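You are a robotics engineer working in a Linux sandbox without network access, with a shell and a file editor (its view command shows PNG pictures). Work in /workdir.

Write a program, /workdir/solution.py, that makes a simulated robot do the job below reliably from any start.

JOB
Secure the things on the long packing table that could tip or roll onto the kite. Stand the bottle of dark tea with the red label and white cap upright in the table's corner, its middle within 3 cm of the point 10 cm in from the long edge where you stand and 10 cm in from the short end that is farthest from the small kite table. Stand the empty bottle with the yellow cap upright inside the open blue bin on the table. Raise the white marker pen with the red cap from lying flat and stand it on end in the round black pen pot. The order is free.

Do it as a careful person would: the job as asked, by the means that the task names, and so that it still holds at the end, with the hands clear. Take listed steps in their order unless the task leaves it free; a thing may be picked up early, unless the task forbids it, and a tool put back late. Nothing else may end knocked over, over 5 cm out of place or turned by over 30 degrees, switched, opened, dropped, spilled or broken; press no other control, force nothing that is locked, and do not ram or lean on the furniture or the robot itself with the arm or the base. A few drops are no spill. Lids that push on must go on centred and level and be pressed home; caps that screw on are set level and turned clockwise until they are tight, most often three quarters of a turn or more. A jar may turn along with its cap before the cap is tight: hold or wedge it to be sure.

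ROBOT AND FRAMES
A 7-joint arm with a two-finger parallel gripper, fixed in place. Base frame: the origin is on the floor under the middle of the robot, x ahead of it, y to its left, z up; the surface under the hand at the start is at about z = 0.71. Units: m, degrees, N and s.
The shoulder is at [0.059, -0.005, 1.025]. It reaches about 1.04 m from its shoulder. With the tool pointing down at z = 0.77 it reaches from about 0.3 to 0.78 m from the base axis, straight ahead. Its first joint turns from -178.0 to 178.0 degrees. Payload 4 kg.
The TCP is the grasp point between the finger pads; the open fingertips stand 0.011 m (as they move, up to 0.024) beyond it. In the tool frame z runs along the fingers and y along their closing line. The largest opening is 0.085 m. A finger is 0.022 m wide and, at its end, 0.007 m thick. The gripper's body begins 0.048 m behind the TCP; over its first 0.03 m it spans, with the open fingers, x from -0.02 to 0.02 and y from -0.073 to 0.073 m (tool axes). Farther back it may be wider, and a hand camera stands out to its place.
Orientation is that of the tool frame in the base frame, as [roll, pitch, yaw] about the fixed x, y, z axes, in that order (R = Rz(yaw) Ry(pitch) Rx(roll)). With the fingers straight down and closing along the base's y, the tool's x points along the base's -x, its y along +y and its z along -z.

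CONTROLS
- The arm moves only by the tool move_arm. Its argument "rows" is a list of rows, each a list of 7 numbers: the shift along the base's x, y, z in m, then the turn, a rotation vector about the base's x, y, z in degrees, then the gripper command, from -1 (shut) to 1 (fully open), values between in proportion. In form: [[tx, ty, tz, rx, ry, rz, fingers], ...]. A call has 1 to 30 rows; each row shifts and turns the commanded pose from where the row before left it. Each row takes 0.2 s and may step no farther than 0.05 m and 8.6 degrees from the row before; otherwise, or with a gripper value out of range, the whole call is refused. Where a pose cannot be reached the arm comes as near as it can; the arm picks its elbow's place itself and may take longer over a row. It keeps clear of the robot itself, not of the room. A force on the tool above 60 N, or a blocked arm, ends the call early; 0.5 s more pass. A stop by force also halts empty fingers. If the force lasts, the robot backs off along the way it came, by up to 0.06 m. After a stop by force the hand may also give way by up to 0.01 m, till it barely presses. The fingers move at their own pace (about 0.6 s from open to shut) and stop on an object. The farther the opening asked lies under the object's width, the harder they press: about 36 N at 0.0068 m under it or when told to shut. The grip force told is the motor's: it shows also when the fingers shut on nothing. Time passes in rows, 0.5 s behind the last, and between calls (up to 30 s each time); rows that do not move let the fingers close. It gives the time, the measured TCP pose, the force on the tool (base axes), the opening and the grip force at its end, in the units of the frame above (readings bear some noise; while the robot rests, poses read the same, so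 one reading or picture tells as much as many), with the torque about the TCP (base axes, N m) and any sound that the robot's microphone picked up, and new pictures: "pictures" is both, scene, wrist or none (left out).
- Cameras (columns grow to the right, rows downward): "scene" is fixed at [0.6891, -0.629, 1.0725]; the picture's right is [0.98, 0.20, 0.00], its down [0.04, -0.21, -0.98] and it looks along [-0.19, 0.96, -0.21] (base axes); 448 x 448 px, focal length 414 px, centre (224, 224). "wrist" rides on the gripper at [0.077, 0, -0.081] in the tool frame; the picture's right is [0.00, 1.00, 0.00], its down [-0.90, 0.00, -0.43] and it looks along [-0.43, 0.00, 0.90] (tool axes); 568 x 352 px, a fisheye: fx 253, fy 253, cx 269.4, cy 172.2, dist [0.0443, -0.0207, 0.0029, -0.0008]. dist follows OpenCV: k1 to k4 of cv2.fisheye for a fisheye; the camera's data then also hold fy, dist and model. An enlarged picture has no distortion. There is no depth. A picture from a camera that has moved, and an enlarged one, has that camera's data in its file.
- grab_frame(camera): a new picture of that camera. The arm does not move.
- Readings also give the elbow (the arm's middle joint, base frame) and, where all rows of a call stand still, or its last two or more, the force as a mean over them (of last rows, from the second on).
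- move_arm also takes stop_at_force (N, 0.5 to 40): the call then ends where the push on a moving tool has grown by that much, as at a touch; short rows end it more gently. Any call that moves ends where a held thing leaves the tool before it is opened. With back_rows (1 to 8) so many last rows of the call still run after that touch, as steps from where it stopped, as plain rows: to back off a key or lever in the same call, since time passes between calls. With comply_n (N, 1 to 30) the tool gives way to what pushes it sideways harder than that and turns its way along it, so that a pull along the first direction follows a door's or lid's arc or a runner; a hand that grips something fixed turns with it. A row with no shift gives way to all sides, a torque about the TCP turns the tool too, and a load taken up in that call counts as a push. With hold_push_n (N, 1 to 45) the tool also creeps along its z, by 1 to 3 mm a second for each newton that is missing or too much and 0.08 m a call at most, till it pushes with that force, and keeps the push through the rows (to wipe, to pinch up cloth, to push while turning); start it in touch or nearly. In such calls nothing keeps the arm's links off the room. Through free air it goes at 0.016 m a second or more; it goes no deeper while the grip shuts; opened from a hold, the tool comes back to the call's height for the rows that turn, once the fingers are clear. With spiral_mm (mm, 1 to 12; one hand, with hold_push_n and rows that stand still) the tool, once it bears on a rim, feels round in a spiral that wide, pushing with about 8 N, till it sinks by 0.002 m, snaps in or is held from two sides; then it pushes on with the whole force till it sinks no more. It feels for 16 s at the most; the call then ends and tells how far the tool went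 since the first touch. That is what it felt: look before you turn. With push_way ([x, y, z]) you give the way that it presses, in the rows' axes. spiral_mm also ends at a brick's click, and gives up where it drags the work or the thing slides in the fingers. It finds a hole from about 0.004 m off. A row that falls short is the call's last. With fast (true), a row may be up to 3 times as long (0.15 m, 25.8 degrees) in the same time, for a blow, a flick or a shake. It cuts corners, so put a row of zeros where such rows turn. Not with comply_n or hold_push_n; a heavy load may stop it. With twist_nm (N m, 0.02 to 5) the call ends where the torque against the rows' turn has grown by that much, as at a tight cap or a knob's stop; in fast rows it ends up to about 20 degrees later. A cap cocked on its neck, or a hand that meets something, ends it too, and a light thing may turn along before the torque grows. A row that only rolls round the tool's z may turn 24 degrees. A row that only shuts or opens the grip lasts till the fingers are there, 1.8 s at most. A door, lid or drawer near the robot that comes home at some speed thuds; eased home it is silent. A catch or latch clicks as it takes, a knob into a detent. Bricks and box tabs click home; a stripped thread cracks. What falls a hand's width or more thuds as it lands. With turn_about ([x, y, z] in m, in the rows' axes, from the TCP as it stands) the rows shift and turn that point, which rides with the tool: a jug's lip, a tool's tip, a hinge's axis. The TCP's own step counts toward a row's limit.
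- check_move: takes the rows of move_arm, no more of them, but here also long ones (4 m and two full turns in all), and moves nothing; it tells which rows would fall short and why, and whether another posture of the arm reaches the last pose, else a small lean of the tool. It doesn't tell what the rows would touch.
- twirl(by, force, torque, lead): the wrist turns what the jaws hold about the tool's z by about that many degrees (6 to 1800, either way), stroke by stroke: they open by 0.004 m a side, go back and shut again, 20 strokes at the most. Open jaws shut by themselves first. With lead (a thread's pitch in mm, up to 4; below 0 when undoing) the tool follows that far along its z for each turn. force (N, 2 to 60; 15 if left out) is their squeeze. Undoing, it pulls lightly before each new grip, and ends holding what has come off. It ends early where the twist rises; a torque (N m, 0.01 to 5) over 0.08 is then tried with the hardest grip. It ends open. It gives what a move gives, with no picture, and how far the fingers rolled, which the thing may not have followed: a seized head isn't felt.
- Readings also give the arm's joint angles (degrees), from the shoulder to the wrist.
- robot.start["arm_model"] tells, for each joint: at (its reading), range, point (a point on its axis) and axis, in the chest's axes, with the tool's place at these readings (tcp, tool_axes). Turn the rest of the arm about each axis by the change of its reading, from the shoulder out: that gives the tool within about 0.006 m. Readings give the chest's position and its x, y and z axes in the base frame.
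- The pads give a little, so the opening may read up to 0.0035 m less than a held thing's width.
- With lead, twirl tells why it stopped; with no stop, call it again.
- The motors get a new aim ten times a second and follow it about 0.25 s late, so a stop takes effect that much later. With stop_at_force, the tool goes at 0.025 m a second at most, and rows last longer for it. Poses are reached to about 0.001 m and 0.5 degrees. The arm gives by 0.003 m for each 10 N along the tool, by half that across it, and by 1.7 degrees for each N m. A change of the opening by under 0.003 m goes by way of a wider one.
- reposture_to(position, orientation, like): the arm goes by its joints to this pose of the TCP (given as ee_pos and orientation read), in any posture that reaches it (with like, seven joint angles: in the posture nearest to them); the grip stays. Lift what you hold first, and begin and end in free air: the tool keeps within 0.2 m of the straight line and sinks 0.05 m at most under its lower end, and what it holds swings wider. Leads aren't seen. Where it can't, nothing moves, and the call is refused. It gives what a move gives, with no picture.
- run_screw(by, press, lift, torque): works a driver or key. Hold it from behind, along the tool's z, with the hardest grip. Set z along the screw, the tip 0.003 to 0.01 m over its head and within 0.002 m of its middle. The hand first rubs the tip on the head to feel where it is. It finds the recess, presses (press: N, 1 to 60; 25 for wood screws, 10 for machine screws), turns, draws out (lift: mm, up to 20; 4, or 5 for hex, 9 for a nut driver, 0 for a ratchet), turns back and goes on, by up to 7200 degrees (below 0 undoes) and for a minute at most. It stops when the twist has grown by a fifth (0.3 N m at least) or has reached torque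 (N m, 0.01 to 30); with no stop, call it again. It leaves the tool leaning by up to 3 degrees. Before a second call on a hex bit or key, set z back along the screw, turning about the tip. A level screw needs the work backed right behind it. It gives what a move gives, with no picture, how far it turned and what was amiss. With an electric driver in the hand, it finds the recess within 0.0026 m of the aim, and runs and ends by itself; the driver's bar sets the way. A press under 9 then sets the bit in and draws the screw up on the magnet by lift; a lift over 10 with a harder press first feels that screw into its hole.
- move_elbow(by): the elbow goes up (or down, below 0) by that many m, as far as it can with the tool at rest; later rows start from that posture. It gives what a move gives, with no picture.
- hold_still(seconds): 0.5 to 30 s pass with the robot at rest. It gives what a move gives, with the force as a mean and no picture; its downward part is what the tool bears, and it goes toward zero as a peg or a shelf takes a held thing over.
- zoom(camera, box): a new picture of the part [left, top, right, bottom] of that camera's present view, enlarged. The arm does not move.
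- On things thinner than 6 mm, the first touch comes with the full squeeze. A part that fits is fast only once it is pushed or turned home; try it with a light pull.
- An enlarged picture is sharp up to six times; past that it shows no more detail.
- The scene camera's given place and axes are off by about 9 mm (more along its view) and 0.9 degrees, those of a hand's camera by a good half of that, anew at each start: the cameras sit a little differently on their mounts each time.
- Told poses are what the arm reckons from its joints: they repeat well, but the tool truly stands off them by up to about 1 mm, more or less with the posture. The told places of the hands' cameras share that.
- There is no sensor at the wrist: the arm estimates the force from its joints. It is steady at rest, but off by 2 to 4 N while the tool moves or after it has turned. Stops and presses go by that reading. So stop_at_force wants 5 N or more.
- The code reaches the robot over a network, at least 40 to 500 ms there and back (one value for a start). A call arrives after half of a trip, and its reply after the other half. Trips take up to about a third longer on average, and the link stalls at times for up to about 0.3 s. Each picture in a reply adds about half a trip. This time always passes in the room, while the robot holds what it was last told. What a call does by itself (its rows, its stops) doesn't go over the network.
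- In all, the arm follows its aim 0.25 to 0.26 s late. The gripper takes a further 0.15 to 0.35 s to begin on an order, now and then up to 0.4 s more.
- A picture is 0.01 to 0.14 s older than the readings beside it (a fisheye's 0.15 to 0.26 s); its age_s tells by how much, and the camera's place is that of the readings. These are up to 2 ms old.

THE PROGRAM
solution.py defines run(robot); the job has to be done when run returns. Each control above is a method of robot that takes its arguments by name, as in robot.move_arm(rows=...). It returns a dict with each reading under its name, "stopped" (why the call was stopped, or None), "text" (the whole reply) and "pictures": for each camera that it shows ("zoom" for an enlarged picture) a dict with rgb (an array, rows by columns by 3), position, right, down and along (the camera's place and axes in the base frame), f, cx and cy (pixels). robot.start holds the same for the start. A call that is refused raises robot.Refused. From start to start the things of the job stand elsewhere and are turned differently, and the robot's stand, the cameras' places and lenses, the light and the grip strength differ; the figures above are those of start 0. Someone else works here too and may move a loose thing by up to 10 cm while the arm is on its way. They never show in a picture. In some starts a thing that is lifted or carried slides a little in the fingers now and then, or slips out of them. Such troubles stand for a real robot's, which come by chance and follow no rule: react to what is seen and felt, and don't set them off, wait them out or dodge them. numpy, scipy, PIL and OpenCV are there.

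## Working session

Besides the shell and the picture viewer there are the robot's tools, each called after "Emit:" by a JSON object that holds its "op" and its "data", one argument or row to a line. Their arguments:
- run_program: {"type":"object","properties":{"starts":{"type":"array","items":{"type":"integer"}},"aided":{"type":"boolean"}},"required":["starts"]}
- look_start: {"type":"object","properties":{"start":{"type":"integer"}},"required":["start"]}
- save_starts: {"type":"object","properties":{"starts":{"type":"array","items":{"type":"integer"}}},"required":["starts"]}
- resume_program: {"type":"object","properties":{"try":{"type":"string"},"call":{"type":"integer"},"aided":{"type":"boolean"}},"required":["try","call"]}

Start 0 reads:
time: 0.0
ee_pos: [0.4598, 0.1591, 1.0863]
orientation: [180.0, 0.0, -179.9]
force: [0.0, 0.0, 0.0]
ft_torque: [0.0, 0.0, 0.0]
gripper_width: 0.0851
grip_force: 0.1
joint angles: [-6.3, 20.9, -41.4, 78.7, 13.7, 85.4, 145.8]
elbow: [0.204, -0.023, 1.4191]
chest position: [0.0, -0.0001, 1.0248]
chest axes: [[1.0, 0.0004, 0.0], [-0.0004, 1.0, 0.0], [0.0, 0.0, 1.0]]
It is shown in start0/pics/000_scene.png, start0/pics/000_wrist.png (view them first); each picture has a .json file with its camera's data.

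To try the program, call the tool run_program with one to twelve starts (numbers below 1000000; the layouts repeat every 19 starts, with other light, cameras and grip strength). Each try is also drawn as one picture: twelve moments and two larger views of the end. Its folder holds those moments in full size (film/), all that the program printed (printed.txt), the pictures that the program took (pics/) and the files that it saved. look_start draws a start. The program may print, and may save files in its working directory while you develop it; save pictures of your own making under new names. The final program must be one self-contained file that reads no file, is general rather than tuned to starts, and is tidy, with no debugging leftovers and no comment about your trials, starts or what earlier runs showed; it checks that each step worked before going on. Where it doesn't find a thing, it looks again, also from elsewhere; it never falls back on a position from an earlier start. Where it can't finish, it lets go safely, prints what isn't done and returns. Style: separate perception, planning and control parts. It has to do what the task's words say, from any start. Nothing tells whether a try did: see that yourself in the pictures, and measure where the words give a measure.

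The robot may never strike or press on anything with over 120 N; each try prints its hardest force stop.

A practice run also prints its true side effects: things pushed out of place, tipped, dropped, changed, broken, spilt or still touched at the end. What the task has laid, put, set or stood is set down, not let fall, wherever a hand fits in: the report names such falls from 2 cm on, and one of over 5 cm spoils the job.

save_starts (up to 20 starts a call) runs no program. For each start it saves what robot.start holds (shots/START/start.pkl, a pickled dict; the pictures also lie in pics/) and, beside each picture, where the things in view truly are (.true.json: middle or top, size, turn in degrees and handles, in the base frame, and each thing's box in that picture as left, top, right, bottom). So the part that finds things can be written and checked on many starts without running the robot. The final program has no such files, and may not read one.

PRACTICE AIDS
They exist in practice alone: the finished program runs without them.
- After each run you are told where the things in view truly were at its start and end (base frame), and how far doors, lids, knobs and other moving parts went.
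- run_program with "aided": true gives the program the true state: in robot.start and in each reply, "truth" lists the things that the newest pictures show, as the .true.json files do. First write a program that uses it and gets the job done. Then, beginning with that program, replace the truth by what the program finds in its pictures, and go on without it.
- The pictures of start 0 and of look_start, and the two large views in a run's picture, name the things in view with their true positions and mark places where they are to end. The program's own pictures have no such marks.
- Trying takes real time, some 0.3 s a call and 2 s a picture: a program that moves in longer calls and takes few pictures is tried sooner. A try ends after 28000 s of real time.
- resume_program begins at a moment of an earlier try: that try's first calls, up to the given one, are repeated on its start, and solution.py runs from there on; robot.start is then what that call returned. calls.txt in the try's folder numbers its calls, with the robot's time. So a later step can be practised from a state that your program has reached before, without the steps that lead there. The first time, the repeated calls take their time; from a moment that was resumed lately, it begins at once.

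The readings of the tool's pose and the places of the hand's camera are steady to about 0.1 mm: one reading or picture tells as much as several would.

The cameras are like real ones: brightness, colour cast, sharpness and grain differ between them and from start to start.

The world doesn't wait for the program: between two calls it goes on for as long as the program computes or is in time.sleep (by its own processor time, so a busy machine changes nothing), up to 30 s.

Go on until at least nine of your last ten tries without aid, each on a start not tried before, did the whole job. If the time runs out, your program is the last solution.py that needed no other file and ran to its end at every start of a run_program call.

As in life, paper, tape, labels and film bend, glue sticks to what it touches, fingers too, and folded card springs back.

```bash
cd /workdir; ls -laR . | head -50; cat start0/pics/*.json; nproc; python3 -c "import cv2, scipy, numpy; print(cv2.__version__, scipy.__version__, numpy.__version__)"; pip list 2>/dev/null
```

```text
.:
total 16
drwxr-xr-x  4 agent agent 4096 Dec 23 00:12 .
drwxr-xr-x 22 root  root  4096 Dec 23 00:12 ..
drwxr-xr-x  2 agent agent 4096 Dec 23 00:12 pics
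drwxr-xr-x  3 agent agent 4096 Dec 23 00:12 start0

./pics:
total 8
drwxr-xr-x 2 agent agent 4096 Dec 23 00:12 .
drwxr-xr-x 4 agent agent 4096 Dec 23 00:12 ..

./start0:
total 12
drwxr-xr-x 3 agent agent 4096 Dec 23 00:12 .
drwxr-xr-x 4 agent agent 4096 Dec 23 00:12 ..
drwxr-xr-x 2 agent agent 4096 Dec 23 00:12 pics

./start0/pics:
total 600
drwxr-xr-x 2 agent agent   4096 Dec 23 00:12 .
drwxr-xr-x 3 agent agent   4096 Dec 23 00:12 ..
-rw-r--r-- 1 agent agent    194 Jan  1  1970 000_scene.json
-rw-r--r-- 1 agent agent 319061 Jan  1  1970 000_scene.png
-rw-r--r-- 1 agent agent    271 Jan  1  1970 000_wrist.json
-rw-r--r-- 1 agent agent 276048 Jan  1  1970 000_wrist.png
{"position": [0.6891, -0.629, 1.0725], "right": [0.9808, 0.195, 0.0], "down": [0.0416, -0.209, -0.977], "along": [-0.1906, 0.9583, -0.2131], "f": 414.0, "cx": 224.0, "cy": 224.0, "age_s": 0.097}{"position": [0.3825, 0.159, 1.1671], "right": [-0.0011, 1.0, 0.0008], "down": [0.9027, 0.0006, 0.4304], "along": [0.4304, 0.0013, -0.9027], "f": 253.0, "cx": 269.4, "cy": 172.2, "fy": 253.0, "dist": [0.0443, -0.0207, 0.0029, -0.0008], "model": "fisheye", "age_s": 0.183}2
4.12.0 1.16.1 2.3.5
```

View /workdir/start0/pics/000_scene.png

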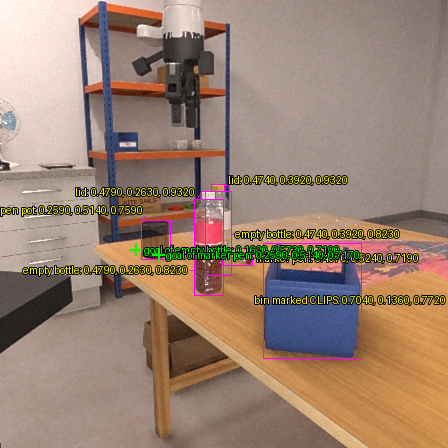

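View /workdir/start0/pics/000_wrist.png

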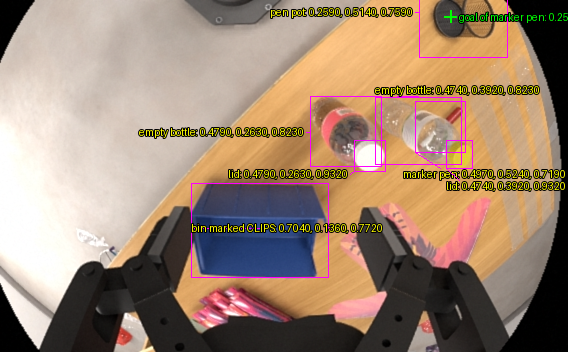

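Emit:
{"op": "save_starts", "data": {
  "starts": [0,1,2,3,4,5,6,7,8,9,10,11,12,13,14,15,16,17,18,19]
}}

```text
shots/0: start.pkl, pics/000_scene.true.json, pics/000_wrist.true.json
shots/1: start.pkl, pics/000_scene.true.json, pics/000_wrist.true.json
shots/2: start.pkl, pics/000_scene.true.json, pics/000_wrist.true.json
shots/3: start.pkl, pics/000_scene.true.json, pics/000_wrist.true.json
shots/4: start.pkl, pics/000_scene.true.json, pics/000_wrist.true.json
shots/5: start.pkl, pics/000_scene.true.json, pics/000_wrist.true.json
shots/6: start.pkl, pics/000_scene.true.json, pics/000_wrist.true.json
shots/7: start.pkl, pics/000_scene.true.json, pics/000_wrist.true.json
shots/8: start.pkl, pics/000_scene.true.json, pics/000_wrist.true.json
shots/9: start.pkl, pics/000_scene.true.json, pics/000_wrist.true.json
shots/10: start.pkl, pics/000_scene.true.json, pics/000_wrist.true.json
shots/11: start.pkl, pics/000_scene.true.json, pics/000_wrist.true.json
shots/12: start.pkl, pics/000_scene.true.json, pics/000_wrist.true.json
shots/13: start.pkl, pics/000_scene.true.json, pics/000_wrist.true.json
shots/14: start.pkl, pics/000_scene.true.json, pics/000_wrist.true.json
shots/15: start.pkl, pics/000_scene.true.json, pics/000_wrist.true.json
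shots/16: start.pkl, pics/000_scene.true.json, pics/000_wrist.true.json
shots/17: start.pkl, pics/000_scene.true.json, pics/000_wrist.true.json
shots/18: start.pkl, pics/000_scene.true.json, pics/000_wrist.true.json
shots/19: start.pkl, pics/000_scene.true.json, pics/000_wrist.true.json
```

```bash
cd /workdir; ls -R shots | head -40; ls pics | head; cat shots/0/pics/*.true.json shots/0/*.true.json
```

```text
shots:
0
1
10
11
12
13
14
15
16
17
18
19
2
3
4
5
6
7
8
9

shots/0:
pics
start.pkl

shots/0/pics:
000_scene.json
000_scene.png
000_scene.true.json
000_wrist.json
000_wrist.png
000_wrist.true.json

shots/1:
pics
start.pkl

shots/1/pics:
000_scene.json
{"time_s": 0.0, "things": [{"name": "empty bottle", "centre": [0.479, 0.263, 0.823], "size": [0.064, 0.062, 0.226], "yaw": 132.0, "tilt": 0, "foot_top_z": [0.71, 0.936], "box": [194, 199, 223, 295]}, {"name": "packing table front", "top": [0.643, 0.135, 0.71], "size": [1.46, 0.25], "yaw": -45.0}, {"name": "empty bottle", "centre": [0.474, 0.392, 0.823], "size": [0.064, 0.062, 0.226], "yaw": 153.0, "tilt": 0, "foot_top_z": [0.71, 0.936], "box": [205, 191, 231, 275]}, {"name": "marker pen", "centre": [0.497, 0.524, 0.719], "size": [0.135, 0.02, 0.018], "yaw": 138.0, "tilt": 0, "foot_top_z": [0.71, 0.728], "box": [222, 248, 252, 265]}, {"name": "pen pot", "centre": [0.259, 0.514, 0.759], "size": [0.08, 0.08, 0.098], "yaw": 162.0, "tilt": 0, "foot_top_z": [0.71, 0.808], "box": [141, 220, 170, 259]}, {"name": "lid", "centre": [0.479, 0.263, 0.932], "size": [0.031, 0.031, 0.014], "yaw": 132.0, "tilt": 0, "foot_top_z": [0.925, 0.939], "box": [201, 191, 215, 199]}, {"name": "lid", "centre": [0.474, 0.392, 0.932], "size": [0.031, 0.031, 0.014], "yaw": 153.0, "tilt": 0, "foot_top_z": [0.925, 0.939], "box": [211, 184, 224, 191]},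 {"name": "bin marked CLIPS", "centre": [0.704, 0.136, 0.772], "size": [0.15, 0.235, 0.125], "yaw": 179.0, "tilt": 0, "foot_top_z": [0.71, 0.835], "handles": [[0.706, 0.251, 0.775]], "box": [263, 243, 361, 358]}]}{"time_s": 0.0, "things": [{"name": "empty bottle", "centre": [0.479, 0.263, 0.823], "size": [0.064, 0.062, 0.226], "yaw": 132.0, "tilt": 0, "foot_top_z": [0.71, 0.936], "box": [310, 96, 381, 166]}, {"name": "packing table front", "top": [0.643, 0.135, 0.71], "size": [1.46, 0.25], "yaw": -45.0}, {"name": "empty bottle", "centre": [0.474, 0.392, 0.823], "size": [0.064, 0.062, 0.226], "yaw": 153.0, "tilt": 0, "foot_top_z": [0.71, 0.936], "box": [375, 97, 461, 164]}, {"name": "marker pen", "centre": [0.497, 0.524, 0.719], "size": [0.135, 0.02, 0.018], "yaw": 138.0, "tilt": 0, "foot_top_z": [0.71, 0.728], "box": [415, 101, 465, 152]}, {"name": "pen pot", "centre": [0.259, 0.514, 0.759], "size": [0.08, 0.08, 0.098], "yaw": 162.0, "tilt": 0, "foot_top_z": [0.71, 0.808], "box": [419, -28, 507, 57]}, {"name": "lid", "centre": [0.479, 0.263, 0.932], "size": [0.031, 0.031, 0.014], "yaw": 132.0, "tilt": 0, "foot_top_z": [0.925, 0.939], "box": [354, 140, 385, 171]}, {"name": "lid", "centre": [0.474, 0.392, 0.932], "size": [0.031, 0.031, 0.014], "yaw": 153.0, "tilt": 0, "foot_top_z": [0.925, 0.939], "box": [446, 140, 472, 168]}, {"name": "bin marked CLIPS", "centre": [0.704, 0.136, 0.772], "size": [0.15, 0.235, 0.125], "yaw": 179.0, "tilt": 0, "foot_top_z": [0.71, 0.835], "handles": [[0.706, 0.251, 0.775]], "box": [191, 183, 328, 277]}]}cat: 'shots/0/*.true.json': No such file or directory
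```

```bash
cd /workdir; cat > an0.py <<'E'
import pickle, json, numpy as np, cv2
np.set_printoptions(precision=3,suppress=True,linewidth=200)
s=pickle.load(open('shots/0/start.pkl','rb'))
for k,v in s.items():
    if k!='pictures': print(k,':',v)
print({k:v for k,v in s['pictures']['wrist'].items() if k!='rgb'})
for i in range(20):
    s=pickle.load(open(f'shots/{i}/start.pkl','rb'))
    print('---',i,s['ee_pos'],s['orientation'],s['pictures']['scene']['position'],s['pictures']['scene']['along'],s['pictures']['scene']['f'],s['pictures']['wrist']['f'], s['chest position'] if 'chest position' in s else '')
    seen=set()
    for c in ('scene','wrist'):
        for t in json.load(open(f'shots/{i}/pics/000_{c}.true.json'))['things']:
            t.pop('box',None)
            k=json.dumps(t)
            if k not in seen and t['name']!='lid':
                seen.add(k); print('   ',*t.values())
E
python3 an0.py
python3 - <<'E'
import cv2,numpy as np
for c,n,cols in (('scene',12,4),('wrist',12,3)):
    for j in range(2):
        ims=[cv2.imread(f'shots/{i}/pics/000_{c}.png') if i<20 else None for i in range(j*n,j*n+n)]
        ims=[x if x is not None else np.zeros_like(ims[0]) for x in ims]
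        for k,x in enumerate(ims): cv2.putText(x,str(j*n+k),(5,25),0,0.8,(0,255,0),2)
        cv2.imwrite(f'm_{c}{j}.png',np.vstack([np.hstack(ims[r*cols:r*cols+cols]) for r in range(n//cols)]))
E
```

```text
stopped : None
text : time: 0.0
ee_pos: [0.4598, 0.1591, 1.0863]
orientation: [180.0, 0.0, -179.9]
force: [0.0, 0.0, 0.0]
ft_torque: [0.0, 0.0, 0.0]
gripper_width: 0.0851
grip_force: 0.1
joint angles: [-6.3, 20.9, -41.4, 78.7, 13.7, 85.4, 145.8]
elbow: [0.204, -0.023, 1.4191]
chest position: [0.0, -0.0001, 1.0248]
chest axes: [[1.0, 0.0004, 0.0], [-0.0004, 1.0, 0.0], [0.0, 0.0, 1.0]]
time : 0.0
ee_pos : [0.4598, 0.1591, 1.0863]
orientation : [180.0, 0.0, -179.9]
force : [0.0, 0.0, 0.0]
ft_torque : [0.0, 0.0, 0.0]
gripper_width : 0.0851
grip_force : 0.1
joint angles : [-6.3, 20.9, -41.4, 78.7, 13.7, 85.4, 145.8]
elbow : [0.204, -0.023, 1.4191]
chest position : [0.0, -0.0001, 1.0248]
chest axes : [[1.0, 0.0004, 0.0], [-0.0004, 1.0, 0.0], [0.0, 0.0, 1.0]]
arm_model : {'at': [-6.34, 20.9, -41.4, 78.74, 13.69, 85.4, 145.82], 'range': [[-175.0, 175.0], [-126.0, 126.0], [-175.0, 175.0], [2.0, 145.0], [-175.0, 175.0], [-117.0, 117.0], [-175.0, 175.0]], 'point': [[0.06, 0.0, -0.1284], [0.0594, -0.0053, 0.0], [0.1333, -0.02, 0.1965], [0.2045, -0.0231, 0.3946], [0.3728, 0.0991, 0.3794], [0.46, 0.1586, 0.371], [0.46, 0.1588, 0.2035]], 'axis': [[0.0, 0.0, 1.0], [0.1104, 0.9939, 0.0], [-0.3545, 0.0394, -0.9342], [-0.5312, 0.8137, 0.2359], [-0.8239, -0.561, 0.0799], [-0.5628, 0.8266, 0.0], [-0.0003, -0.0002, 1.0]], 'slides': [False, False, False, False, False, False, False], 'tcp': [0.46, 0.1588, 0.0615], 'tool_axes': [[-1.0, -0.0012, -0.0003], [-0.0012, 1.0, 0.0002], [0.0003, 0.0002, -1.0]]}
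{'position': array([0.383, 0.159, 1.167]), 'right': array([-0.001,  1.   ,  0.001]), 'down': array([0.903, 0.001, 0.43 ]), 'along': array([ 0.43 ,  0.001, -0.903]), 'f': 253.0, 'cx': 269.4, 'cy': 172.2, 'fy': 253.0, 'dist': array([ 0.044, -0.021,  0.003, -0.001]), 'model': 'fisheye', 'age_s': 0.183}
--- 0 [0.4598, 0.1591, 1.0863] [180.0, 0.0, -179.9] [ 0.689 -0.629  1.073] [-0.191  0.958 -0.213] 414.0 253.0 [0.0, -0.0001, 1.0248]
    empty bottle [0.479, 0.263, 0.823] [0.064, 0.062, 0.226] 132.0 0 [0.71, 0.936]
    packing table front [0.643, 0.135, 0.71] [1.46, 0.25] -45.0
    empty bottle [0.474, 0.392, 0.823] [0.064, 0.062, 0.226] 153.0 0 [0.71, 0.936]
    marker pen [0.497, 0.524, 0.719] [0.135, 0.02, 0.018] 138.0 0 [0.71, 0.728]
    pen pot [0.259, 0.514, 0.759] [0.08, 0.08, 0.098] 162.0 0 [0.71, 0.808]
    bin marked CLIPS [0.704, 0.136, 0.772] [0.15, 0.235, 0.125] 179.0 0 [0.71, 0.835] [[0.706, 0.251, 0.775]]
--- 1 [0.4539, 0.0751, 1.0695] [179.9, 0.0, 179.9] [0.325 1.192 1.273] [ 0.068 -0.914 -0.399] 393.0 253.0 [0.0, -0.0001, 1.0249]
    empty bottle [0.483, 0.404, 0.823] [0.064, 0.062, 0.226] -54.0 0 [0.71, 0.936]
    packing table front [0.714, 0.135, 0.71] [1.46, 0.25] -45.0
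    empty bottle [0.601, 0.147, 0.823] [0.064, 0.062, 0.226] 112.0 0 [0.71, 0.936]
    marker pen [0.688, 0.442, 0.719] [0.135, 0.02, 0.018] 123.0 0 [0.71, 0.728]
    pen pot [0.31, 0.489, 0.759] [0.08, 0.08, 0.098] -123.0 0 [0.71, 0.808]
--- 2 [0.4122, 0.1052, 1.129] [-179.9, 0.0, 180.0] [1.42  0.02  1.092] [-0.95   0.086 -0.3  ] 502.1 253.0 [-0.0001, -0.0002, 1.0249]
    empty bottle [0.221, 0.366, 0.823] [0.064, 0.062, 0.226] -114.0 0 [0.71, 0.936]
    packing table front [0.643, 0.064, 0.71] [1.46, 0.25] -45.0
    empty bottle [0.414, 0.179, 0.823] [0.064, 0.062, 0.226] -75.0 0 [0.71, 0.936]
    parts bin [0.776, -0.027, 0.714] [0.136, 0.221] -143.0
    marker pen [0.503, 0.395, 0.719] [0.135, 0.02, 0.018] -87.0 0 [0.71, 0.728]
    pen pot [0.319, 0.313, 0.759] [0.08, 0.08, 0.098] -158.0 0 [0.71, 0.808]
--- 3 [0.4594, -0.0167, 1.0947] [-180.0, 0.0, 180.0] [-0.498  0.489  1.059] [ 0.973 -0.178 -0.147] 568.4 253.0 [-0.0001, -0.0, 1.0249]
    empty bottle [0.308, 0.554, 0.823] [0.064, 0.062, 0.226] 67.0 0 [0.71, 0.936]
    packing table front [0.643, 0.134, 0.71] [1.46, 0.25] -45.0
    empty bottle [0.532, 0.322, 0.823] [0.064, 0.062, 0.226] 116.0 0 [0.71, 0.936]
    parts bin [0.704, 0.149, 0.714] [0.136, 0.221] -44.0
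    marker pen [0.641, 0.432, 0.719] [0.135, 0.02, 0.018] -37.0 0 [0.71, 0.728]
    pen pot [0.238, 0.405, 0.759] [0.08, 0.08, 0.098] -59.0 0 [0.71, 0.808]
--- 4 [0.1742, 0.3913, 1.0951] [179.9, -0.1, 180.0] [-0.358  0.674  1.093] [ 0.876 -0.44  -0.199] 582.9 253.0 [-0.0001, 0.0, 1.0248]
    empty bottle [0.293, 0.387, 0.823] [0.064, 0.062, 0.226] 117.0 0 [0.71, 0.936]
    packing table front [0.679, 0.099, 0.71] [1.46, 0.25] -45.0
    empty bottle [0.513, 0.237, 0.823] [0.064, 0.062, 0.226] -25.0 0 [0.71, 0.936]
    marker pen [0.566, 0.446, 0.719] [0.135, 0.02, 0.018] 67.0 0 [0.71, 0.728]
    pen pot [0.346, 0.552, 0.759] [0.08, 0.08, 0.098] 138.0 0 [0.71, 0.808]
--- 5 [0.4534, 0.2966, 1.0583] [-179.9, 0.0, 180.0] [0.762 1.054 1.207] [-0.339 -0.876 -0.343] 370.5 253.0 [-0.0001, -0.0, 1.0247]
    empty bottle [0.461, 0.42, 0.823] [0.064, 0.062, 0.226] 85.0 0 [0.71, 0.936]
    packing table front [0.679, 0.029, 0.71] [1.46, 0.25] -45.0
    empty bottle [0.497, 0.185, 0.823] [0.064, 0.062, 0.226] -14.0 0 [0.71, 0.936]
    marker pen [0.556, 0.369, 0.719] [0.135, 0.02, 0.018] 70.0 0 [0.71, 0.728]
    pen pot [0.273, 0.311, 0.759] [0.08, 0.08, 0.098] 56.0 0 [0.71, 0.808]
--- 6 [0.46, 0.0072, 1.0843] [-180.0, 0.0, 180.0] [1.343 0.128 1.126] [-0.936  0.067 -0.346] 474.8 253.0 [0.0001, -0.0001, 1.0247]
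    empty bottle [0.299, 0.344, 0.823] [0.064, 0.062, 0.226] 112.0 0 [0.71, 0.936]
    empty bottle [0.431, 0.227, 0.823] [0.064, 0.062, 0.226] 45.0 0 [0.71, 0.936]
    parts bin [0.737, 0.081, 0.714] [0.136, 0.221] -49.0
    marker pen [0.612, 0.323, 0.719] [0.135, 0.02, 0.018] -10.0 0 [0.71, 0.728]
    pen pot [0.324, 0.513, 0.759] [0.08, 0.08, 0.098] -33.0 0 [0.71, 0.808]
    bin marked CLIPS [0.737, 0.081, 0.772] [0.15, 0.235, 0.125] -49.0 0 [0.71, 0.835] [[0.651, 0.005, 0.775]]
--- 7 [0.045, 0.374, 1.1134] [179.9, 0.0, 180.0] [-0.404  0.683  1.124] [ 0.867 -0.424 -0.261] 543.2 253.0 [0.0, 0.0, 1.0248]
    empty bottle [0.288, 0.344, 0.823] [0.064, 0.062, 0.226] 28.0 0 [0.71, 0.936]
    packing table front [0.643, 0.064, 0.71] [1.46, 0.25] -45.0
    empty bottle [0.502, 0.193, 0.823] [0.064, 0.062, 0.226] 43.0 0 [0.71, 0.936]
    marker pen [0.523, 0.388, 0.719] [0.135, 0.02, 0.018] 125.0 0 [0.71, 0.728]
    pen pot [0.247, 0.589, 0.759] [0.08, 0.08, 0.098] -96.0 0 [0.71, 0.808]
--- 8 [0.4583, -0.0425, 1.0854] [-180.0, 0.1, 180.0] [0.016 1.061 1.135] [ 0.353 -0.903 -0.244] 439.9 253.0 [-0.0001, -0.0001, 1.0247]
    empty bottle [0.478, 0.296, 0.823] [0.064, 0.062, 0.226] -173.0 0 [0.71, 0.936]
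    packing table front [0.679, 0.099, 0.71] [1.46, 0.25] -45.0
    empty bottle [0.481, 0.46, 0.823] [0.064, 0.062, 0.226] 47.0 0 [0.71, 0.936]
    parts bin [0.64, 0.142, 0.714] [0.136, 0.221] 119.0
    marker pen [0.631, 0.425, 0.719] [0.135, 0.02, 0.018] 123.0 0 [0.71, 0.728]
    pen pot [0.285, 0.408, 0.759] [0.08, 0.08, 0.098] 68.0 0 [0.71, 0.808]
    bin marked CLIPS [0.64, 0.142, 0.772] [0.15, 0.235, 0.125] 119.0 0 [0.71, 0.835] [[0.74, 0.198, 0.775]]
--- 9 [0.0968, 0.4171, 1.025] [-180.0, 0.0, 180.0] [ 0.749 -0.552  1.224] [-0.296  0.867 -0.4  ] 501.1 253.0 [0.0, -0.0, 1.0247]
    empty bottle [0.491, 0.177, 0.823] [0.064, 0.062, 0.226] 122.0 0 [0.71, 0.936]
    empty bottle [0.514, 0.295, 0.823] [0.064, 0.062, 0.226] -150.0 0 [0.71, 0.936]
    marker pen [0.624, 0.384, 0.719] [0.135, 0.02, 0.018] -46.0 0 [0.71, 0.728]
    pen pot [0.382, 0.337, 0.759] [0.08, 0.08, 0.098] -177.0 0 [0.71, 0.808]
--- 10 [0.4106, 0.2069, 1.1068] [180.0, 0.0, -179.9] [0.362 1.135 1.062] [-0.007 -0.983 -0.185] 415.6 253.0 [-0.0001, 0.0001, 1.0248]
    empty bottle [0.326, 0.344, 0.823] [0.064, 0.062, 0.226] -26.0 0 [0.71, 0.936]
    empty bottle [0.498, 0.184, 0.823] [0.064, 0.062, 0.226] 135.0 0 [0.71, 0.936]
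    marker pen [0.592, 0.455, 0.719] [0.135, 0.02, 0.018] -42.0 0 [0.71, 0.728]
    pen pot [0.413, 0.432, 0.759] [0.08, 0.08, 0.098] 32.0 0 [0.71, 0.808]
--- 11 [0.4083, 0.154, 1.1175] [-180.0, 0.0, -180.0] [0.665 1.121 1.192] [-0.246 -0.916 -0.316] 359.4 253.0 [-0.0001, 0.0, 1.0247]
    empty bottle [0.41, 0.234, 0.823] [0.064, 0.062, 0.226] 172.0 0 [0.71, 0.936]
    packing table front [0.679, 0.029, 0.71] [1.46, 0.25] -45.0
    empty bottle [0.478, 0.154, 0.823] [0.064, 0.062, 0.226] -160.0 0 [0.71, 0.936]
    parts bin [0.811, 0.018, 0.714] [0.136, 0.221] -139.0
    marker pen [0.558, 0.403, 0.719] [0.135, 0.02, 0.018] -85.0 0 [0.71, 0.728]
    pen pot [0.321, 0.327, 0.759] [0.08, 0.08, 0.098] -172.0 0 [0.71, 0.808]
--- 12 [0.1219, 0.443, 1.0691] [179.9, 0.0, -180.0] [0.221 1.42  1.303] [ 0.076 -0.937 -0.342] 587.0 253.0 [0.0, -0.0001, 1.0248]
    empty bottle [0.315, 0.337, 0.823] [0.064, 0.062, 0.226] 151.0 0 [0.71, 0.936]
    empty bottle [0.483, 0.282, 0.823] [0.064, 0.062, 0.226] -160.0 0 [0.71, 0.936]
    marker pen [0.495, 0.454, 0.719] [0.135, 0.02, 0.018] 102.0 0 [0.71, 0.728]
    pen pot [0.297, 0.523, 0.759] [0.08, 0.08, 0.098] -160.0 0 [0.71, 0.808]
--- 13 [0.4512, 0.1836, 1.0873] [-180.0, 0.0, 180.0] [ 1.276 -0.17   1.165] [-0.832  0.394 -0.39 ] 457.3 253.0 [-0.0001, 0.0001, 1.0248]
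    empty bottle [0.504, 0.144, 0.823] [0.064, 0.062, 0.226] 79.0 0 [0.71, 0.936]
    packing table front [0.679, 0.099, 0.71] [1.46, 0.25] -45.0
    empty bottle [0.462, 0.273, 0.823] [0.064, 0.062, 0.226] -129.0 0 [0.71, 0.936]
    marker pen [0.476, 0.482, 0.719] [0.135, 0.02, 0.018] 5.0 0 [0.71, 0.728]
    pen pot [0.308, 0.436, 0.759] [0.08, 0.08, 0.098] -69.0 0 [0.71, 0.808]
    bin marked CLIPS [0.739, 0.107, 0.772] [0.15, 0.235, 0.125] 31.0 0 [0.71, 0.835] [[0.797, 0.009, 0.775]]
--- 14 [0.4028, 0.1817, 1.1118] [-179.9, 0.1, -179.9] [-0.376  0.445  1.315] [ 0.885 -0.132 -0.447] 440.3 253.0 [0.0001, 0.0, 1.0246]
    empty bottle [0.294, 0.467, 0.823] [0.064, 0.062, 0.226] -37.0 0 [0.71, 0.936]
    packing table front [0.679, 0.17, 0.71] [1.46, 0.25] -45.0
    empty bottle [0.595, 0.369, 0.823] [0.064, 0.062, 0.226] -173.0 0 [0.71, 0.936]
    parts bin [0.731, 0.044, 0.714] [0.136, 0.221] 53.0
    marker pen [0.533, 0.586, 0.719] [0.135, 0.02, 0.018] 142.0 0 [0.71, 0.728]
    pen pot [0.448, 0.365, 0.759] [0.08, 0.08, 0.098] -53.0 0 [0.71, 0.808]
--- 15 [0.2663, 0.3747, 1.0546] [-180.0, 0.0, 180.0] [0.755 1.433 1.465] [-0.209 -0.871 -0.444] 480.2 253.0 [-0.0, 0.0001, 1.0247]
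    empty bottle [0.486, 0.301, 0.823] [0.064, 0.062, 0.226] -40.0 0 [0.71, 0.936]
    packing table front [0.714, 0.064, 0.71] [1.46, 0.25] -45.0
    empty bottle [0.642, 0.231, 0.823] [0.064, 0.062, 0.226] 59.0 0 [0.71, 0.936]
    marker pen [0.581, 0.424, 0.719] [0.135, 0.02, 0.018] 29.0 0 [0.71, 0.728]
    pen pot [0.403, 0.423, 0.759] [0.08, 0.08, 0.098] -35.0 0 [0.71, 0.808]
--- 16 [0.478, -0.0239, 1.0709] [-180.0, 0.1, 180.0] [-0.319  0.611  1.212] [ 0.842 -0.414 -0.346] 615.4 253.0 [0.0001, -0.0002, 1.0249]
    empty bottle [0.36, 0.328, 0.823] [0.064, 0.062, 0.226] -155.0 0 [0.71, 0.936]
    packing table front [0.714, 0.064, 0.71] [1.46, 0.25] -45.0
    empty bottle [0.537, 0.193, 0.823] [0.064, 0.062, 0.226] -163.0 0 [0.71, 0.936]
    parts bin [0.712, 0.024, 0.714] [0.136, 0.221] -109.0
    marker pen [0.596, 0.41, 0.719] [0.135, 0.02, 0.018] 42.0 0 [0.71, 0.728]
    pen pot [0.425, 0.46, 0.759] [0.08, 0.08, 0.098] -28.0 0 [0.71, 0.808]
    bin marked CLIPS [0.712, 0.024, 0.772] [0.15, 0.235, 0.125] -109.0 0 [0.71, 0.835] [[0.604, 0.061, 0.775]]
--- 17 [0.4876, 0.0344, 1.0739] [180.0, 0.0, 180.0] [0.305 1.164 1.179] [-0.007 -0.953 -0.304] 410.5 253.0 [0.0, 0.0, 1.0248]
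    empty bottle [0.169, 0.499, 0.823] [0.064, 0.062, 0.226] 3.0 0 [0.71, 0.936]
    packing table front [0.643, 0.135, 0.71] [1.46, 0.25] -45.0
    empty bottle [0.501, 0.333, 0.823] [0.064, 0.062, 0.226] -16.0 0 [0.71, 0.936]
    parts bin [0.696, 0.072, 0.714] [0.136, 0.221] 48.0
    marker pen [0.567, 0.417, 0.719] [0.135, 0.02, 0.018] -35.0 0 [0.71, 0.728]
    pen pot [0.389, 0.435, 0.759] [0.08, 0.08, 0.098] 169.0 0 [0.71, 0.808]
    bin marked CLIPS [0.696, 0.072, 0.772] [0.15, 0.235, 0.125] 48.0 0 [0.71, 0.835] [[0.781, -0.004, 0.775]]
--- 18 [0.4327, 0.1555, 1.0941] [180.0, 0.0, -179.9] [-0.08   1.011  1.134] [ 0.446 -0.86  -0.249] 473.2 253.0 [0.0001, -0.0, 1.0247]
    empty bottle [0.307, 0.327, 0.823] [0.064, 0.062, 0.226] -40.0 0 [0.71, 0.936]
    packing table front [0.679, 0.099, 0.71] [1.46, 0.25] -45.0
    empty bottle [0.595, 0.096, 0.823] [0.064, 0.062, 0.226] -140.0 0 [0.71, 0.936]
    parts bin [0.783, -0.028, 0.714] [0.136, 0.221] -105.0
    marker pen [0.575, 0.456, 0.719] [0.135, 0.02, 0.018] -46.0 0 [0.71, 0.728]
    pen pot [0.317, 0.467, 0.759] [0.08, 0.08, 0.098] -39.0 0 [0.71, 0.808]
--- 19 [0.4256, 0.0912, 1.1275] [-180.0, 0.1, -180.0] [0.352 1.163 1.279] [-0.013 -0.892 -0.451] 387.3 253.0 [0.0002, 0.0001, 1.0247]
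    empty bottle [0.479, 0.263, 0.823] [0.064, 0.062, 0.226] 132.0 0 [0.71, 0.936]
    packing table front [0.643, 0.135, 0.71] [1.46, 0.25] -45.0
    empty bottle [0.474, 0.392, 0.823] [0.064, 0.062, 0.226] 153.0 0 [0.71, 0.936]
    marker pen [0.497, 0.524, 0.719] [0.135, 0.02, 0.018] 138.0 0 [0.71, 0.728]
    pen pot [0.259, 0.514, 0.759] [0.08, 0.08, 0.098] 162.0 0 [0.71, 0.808]
```

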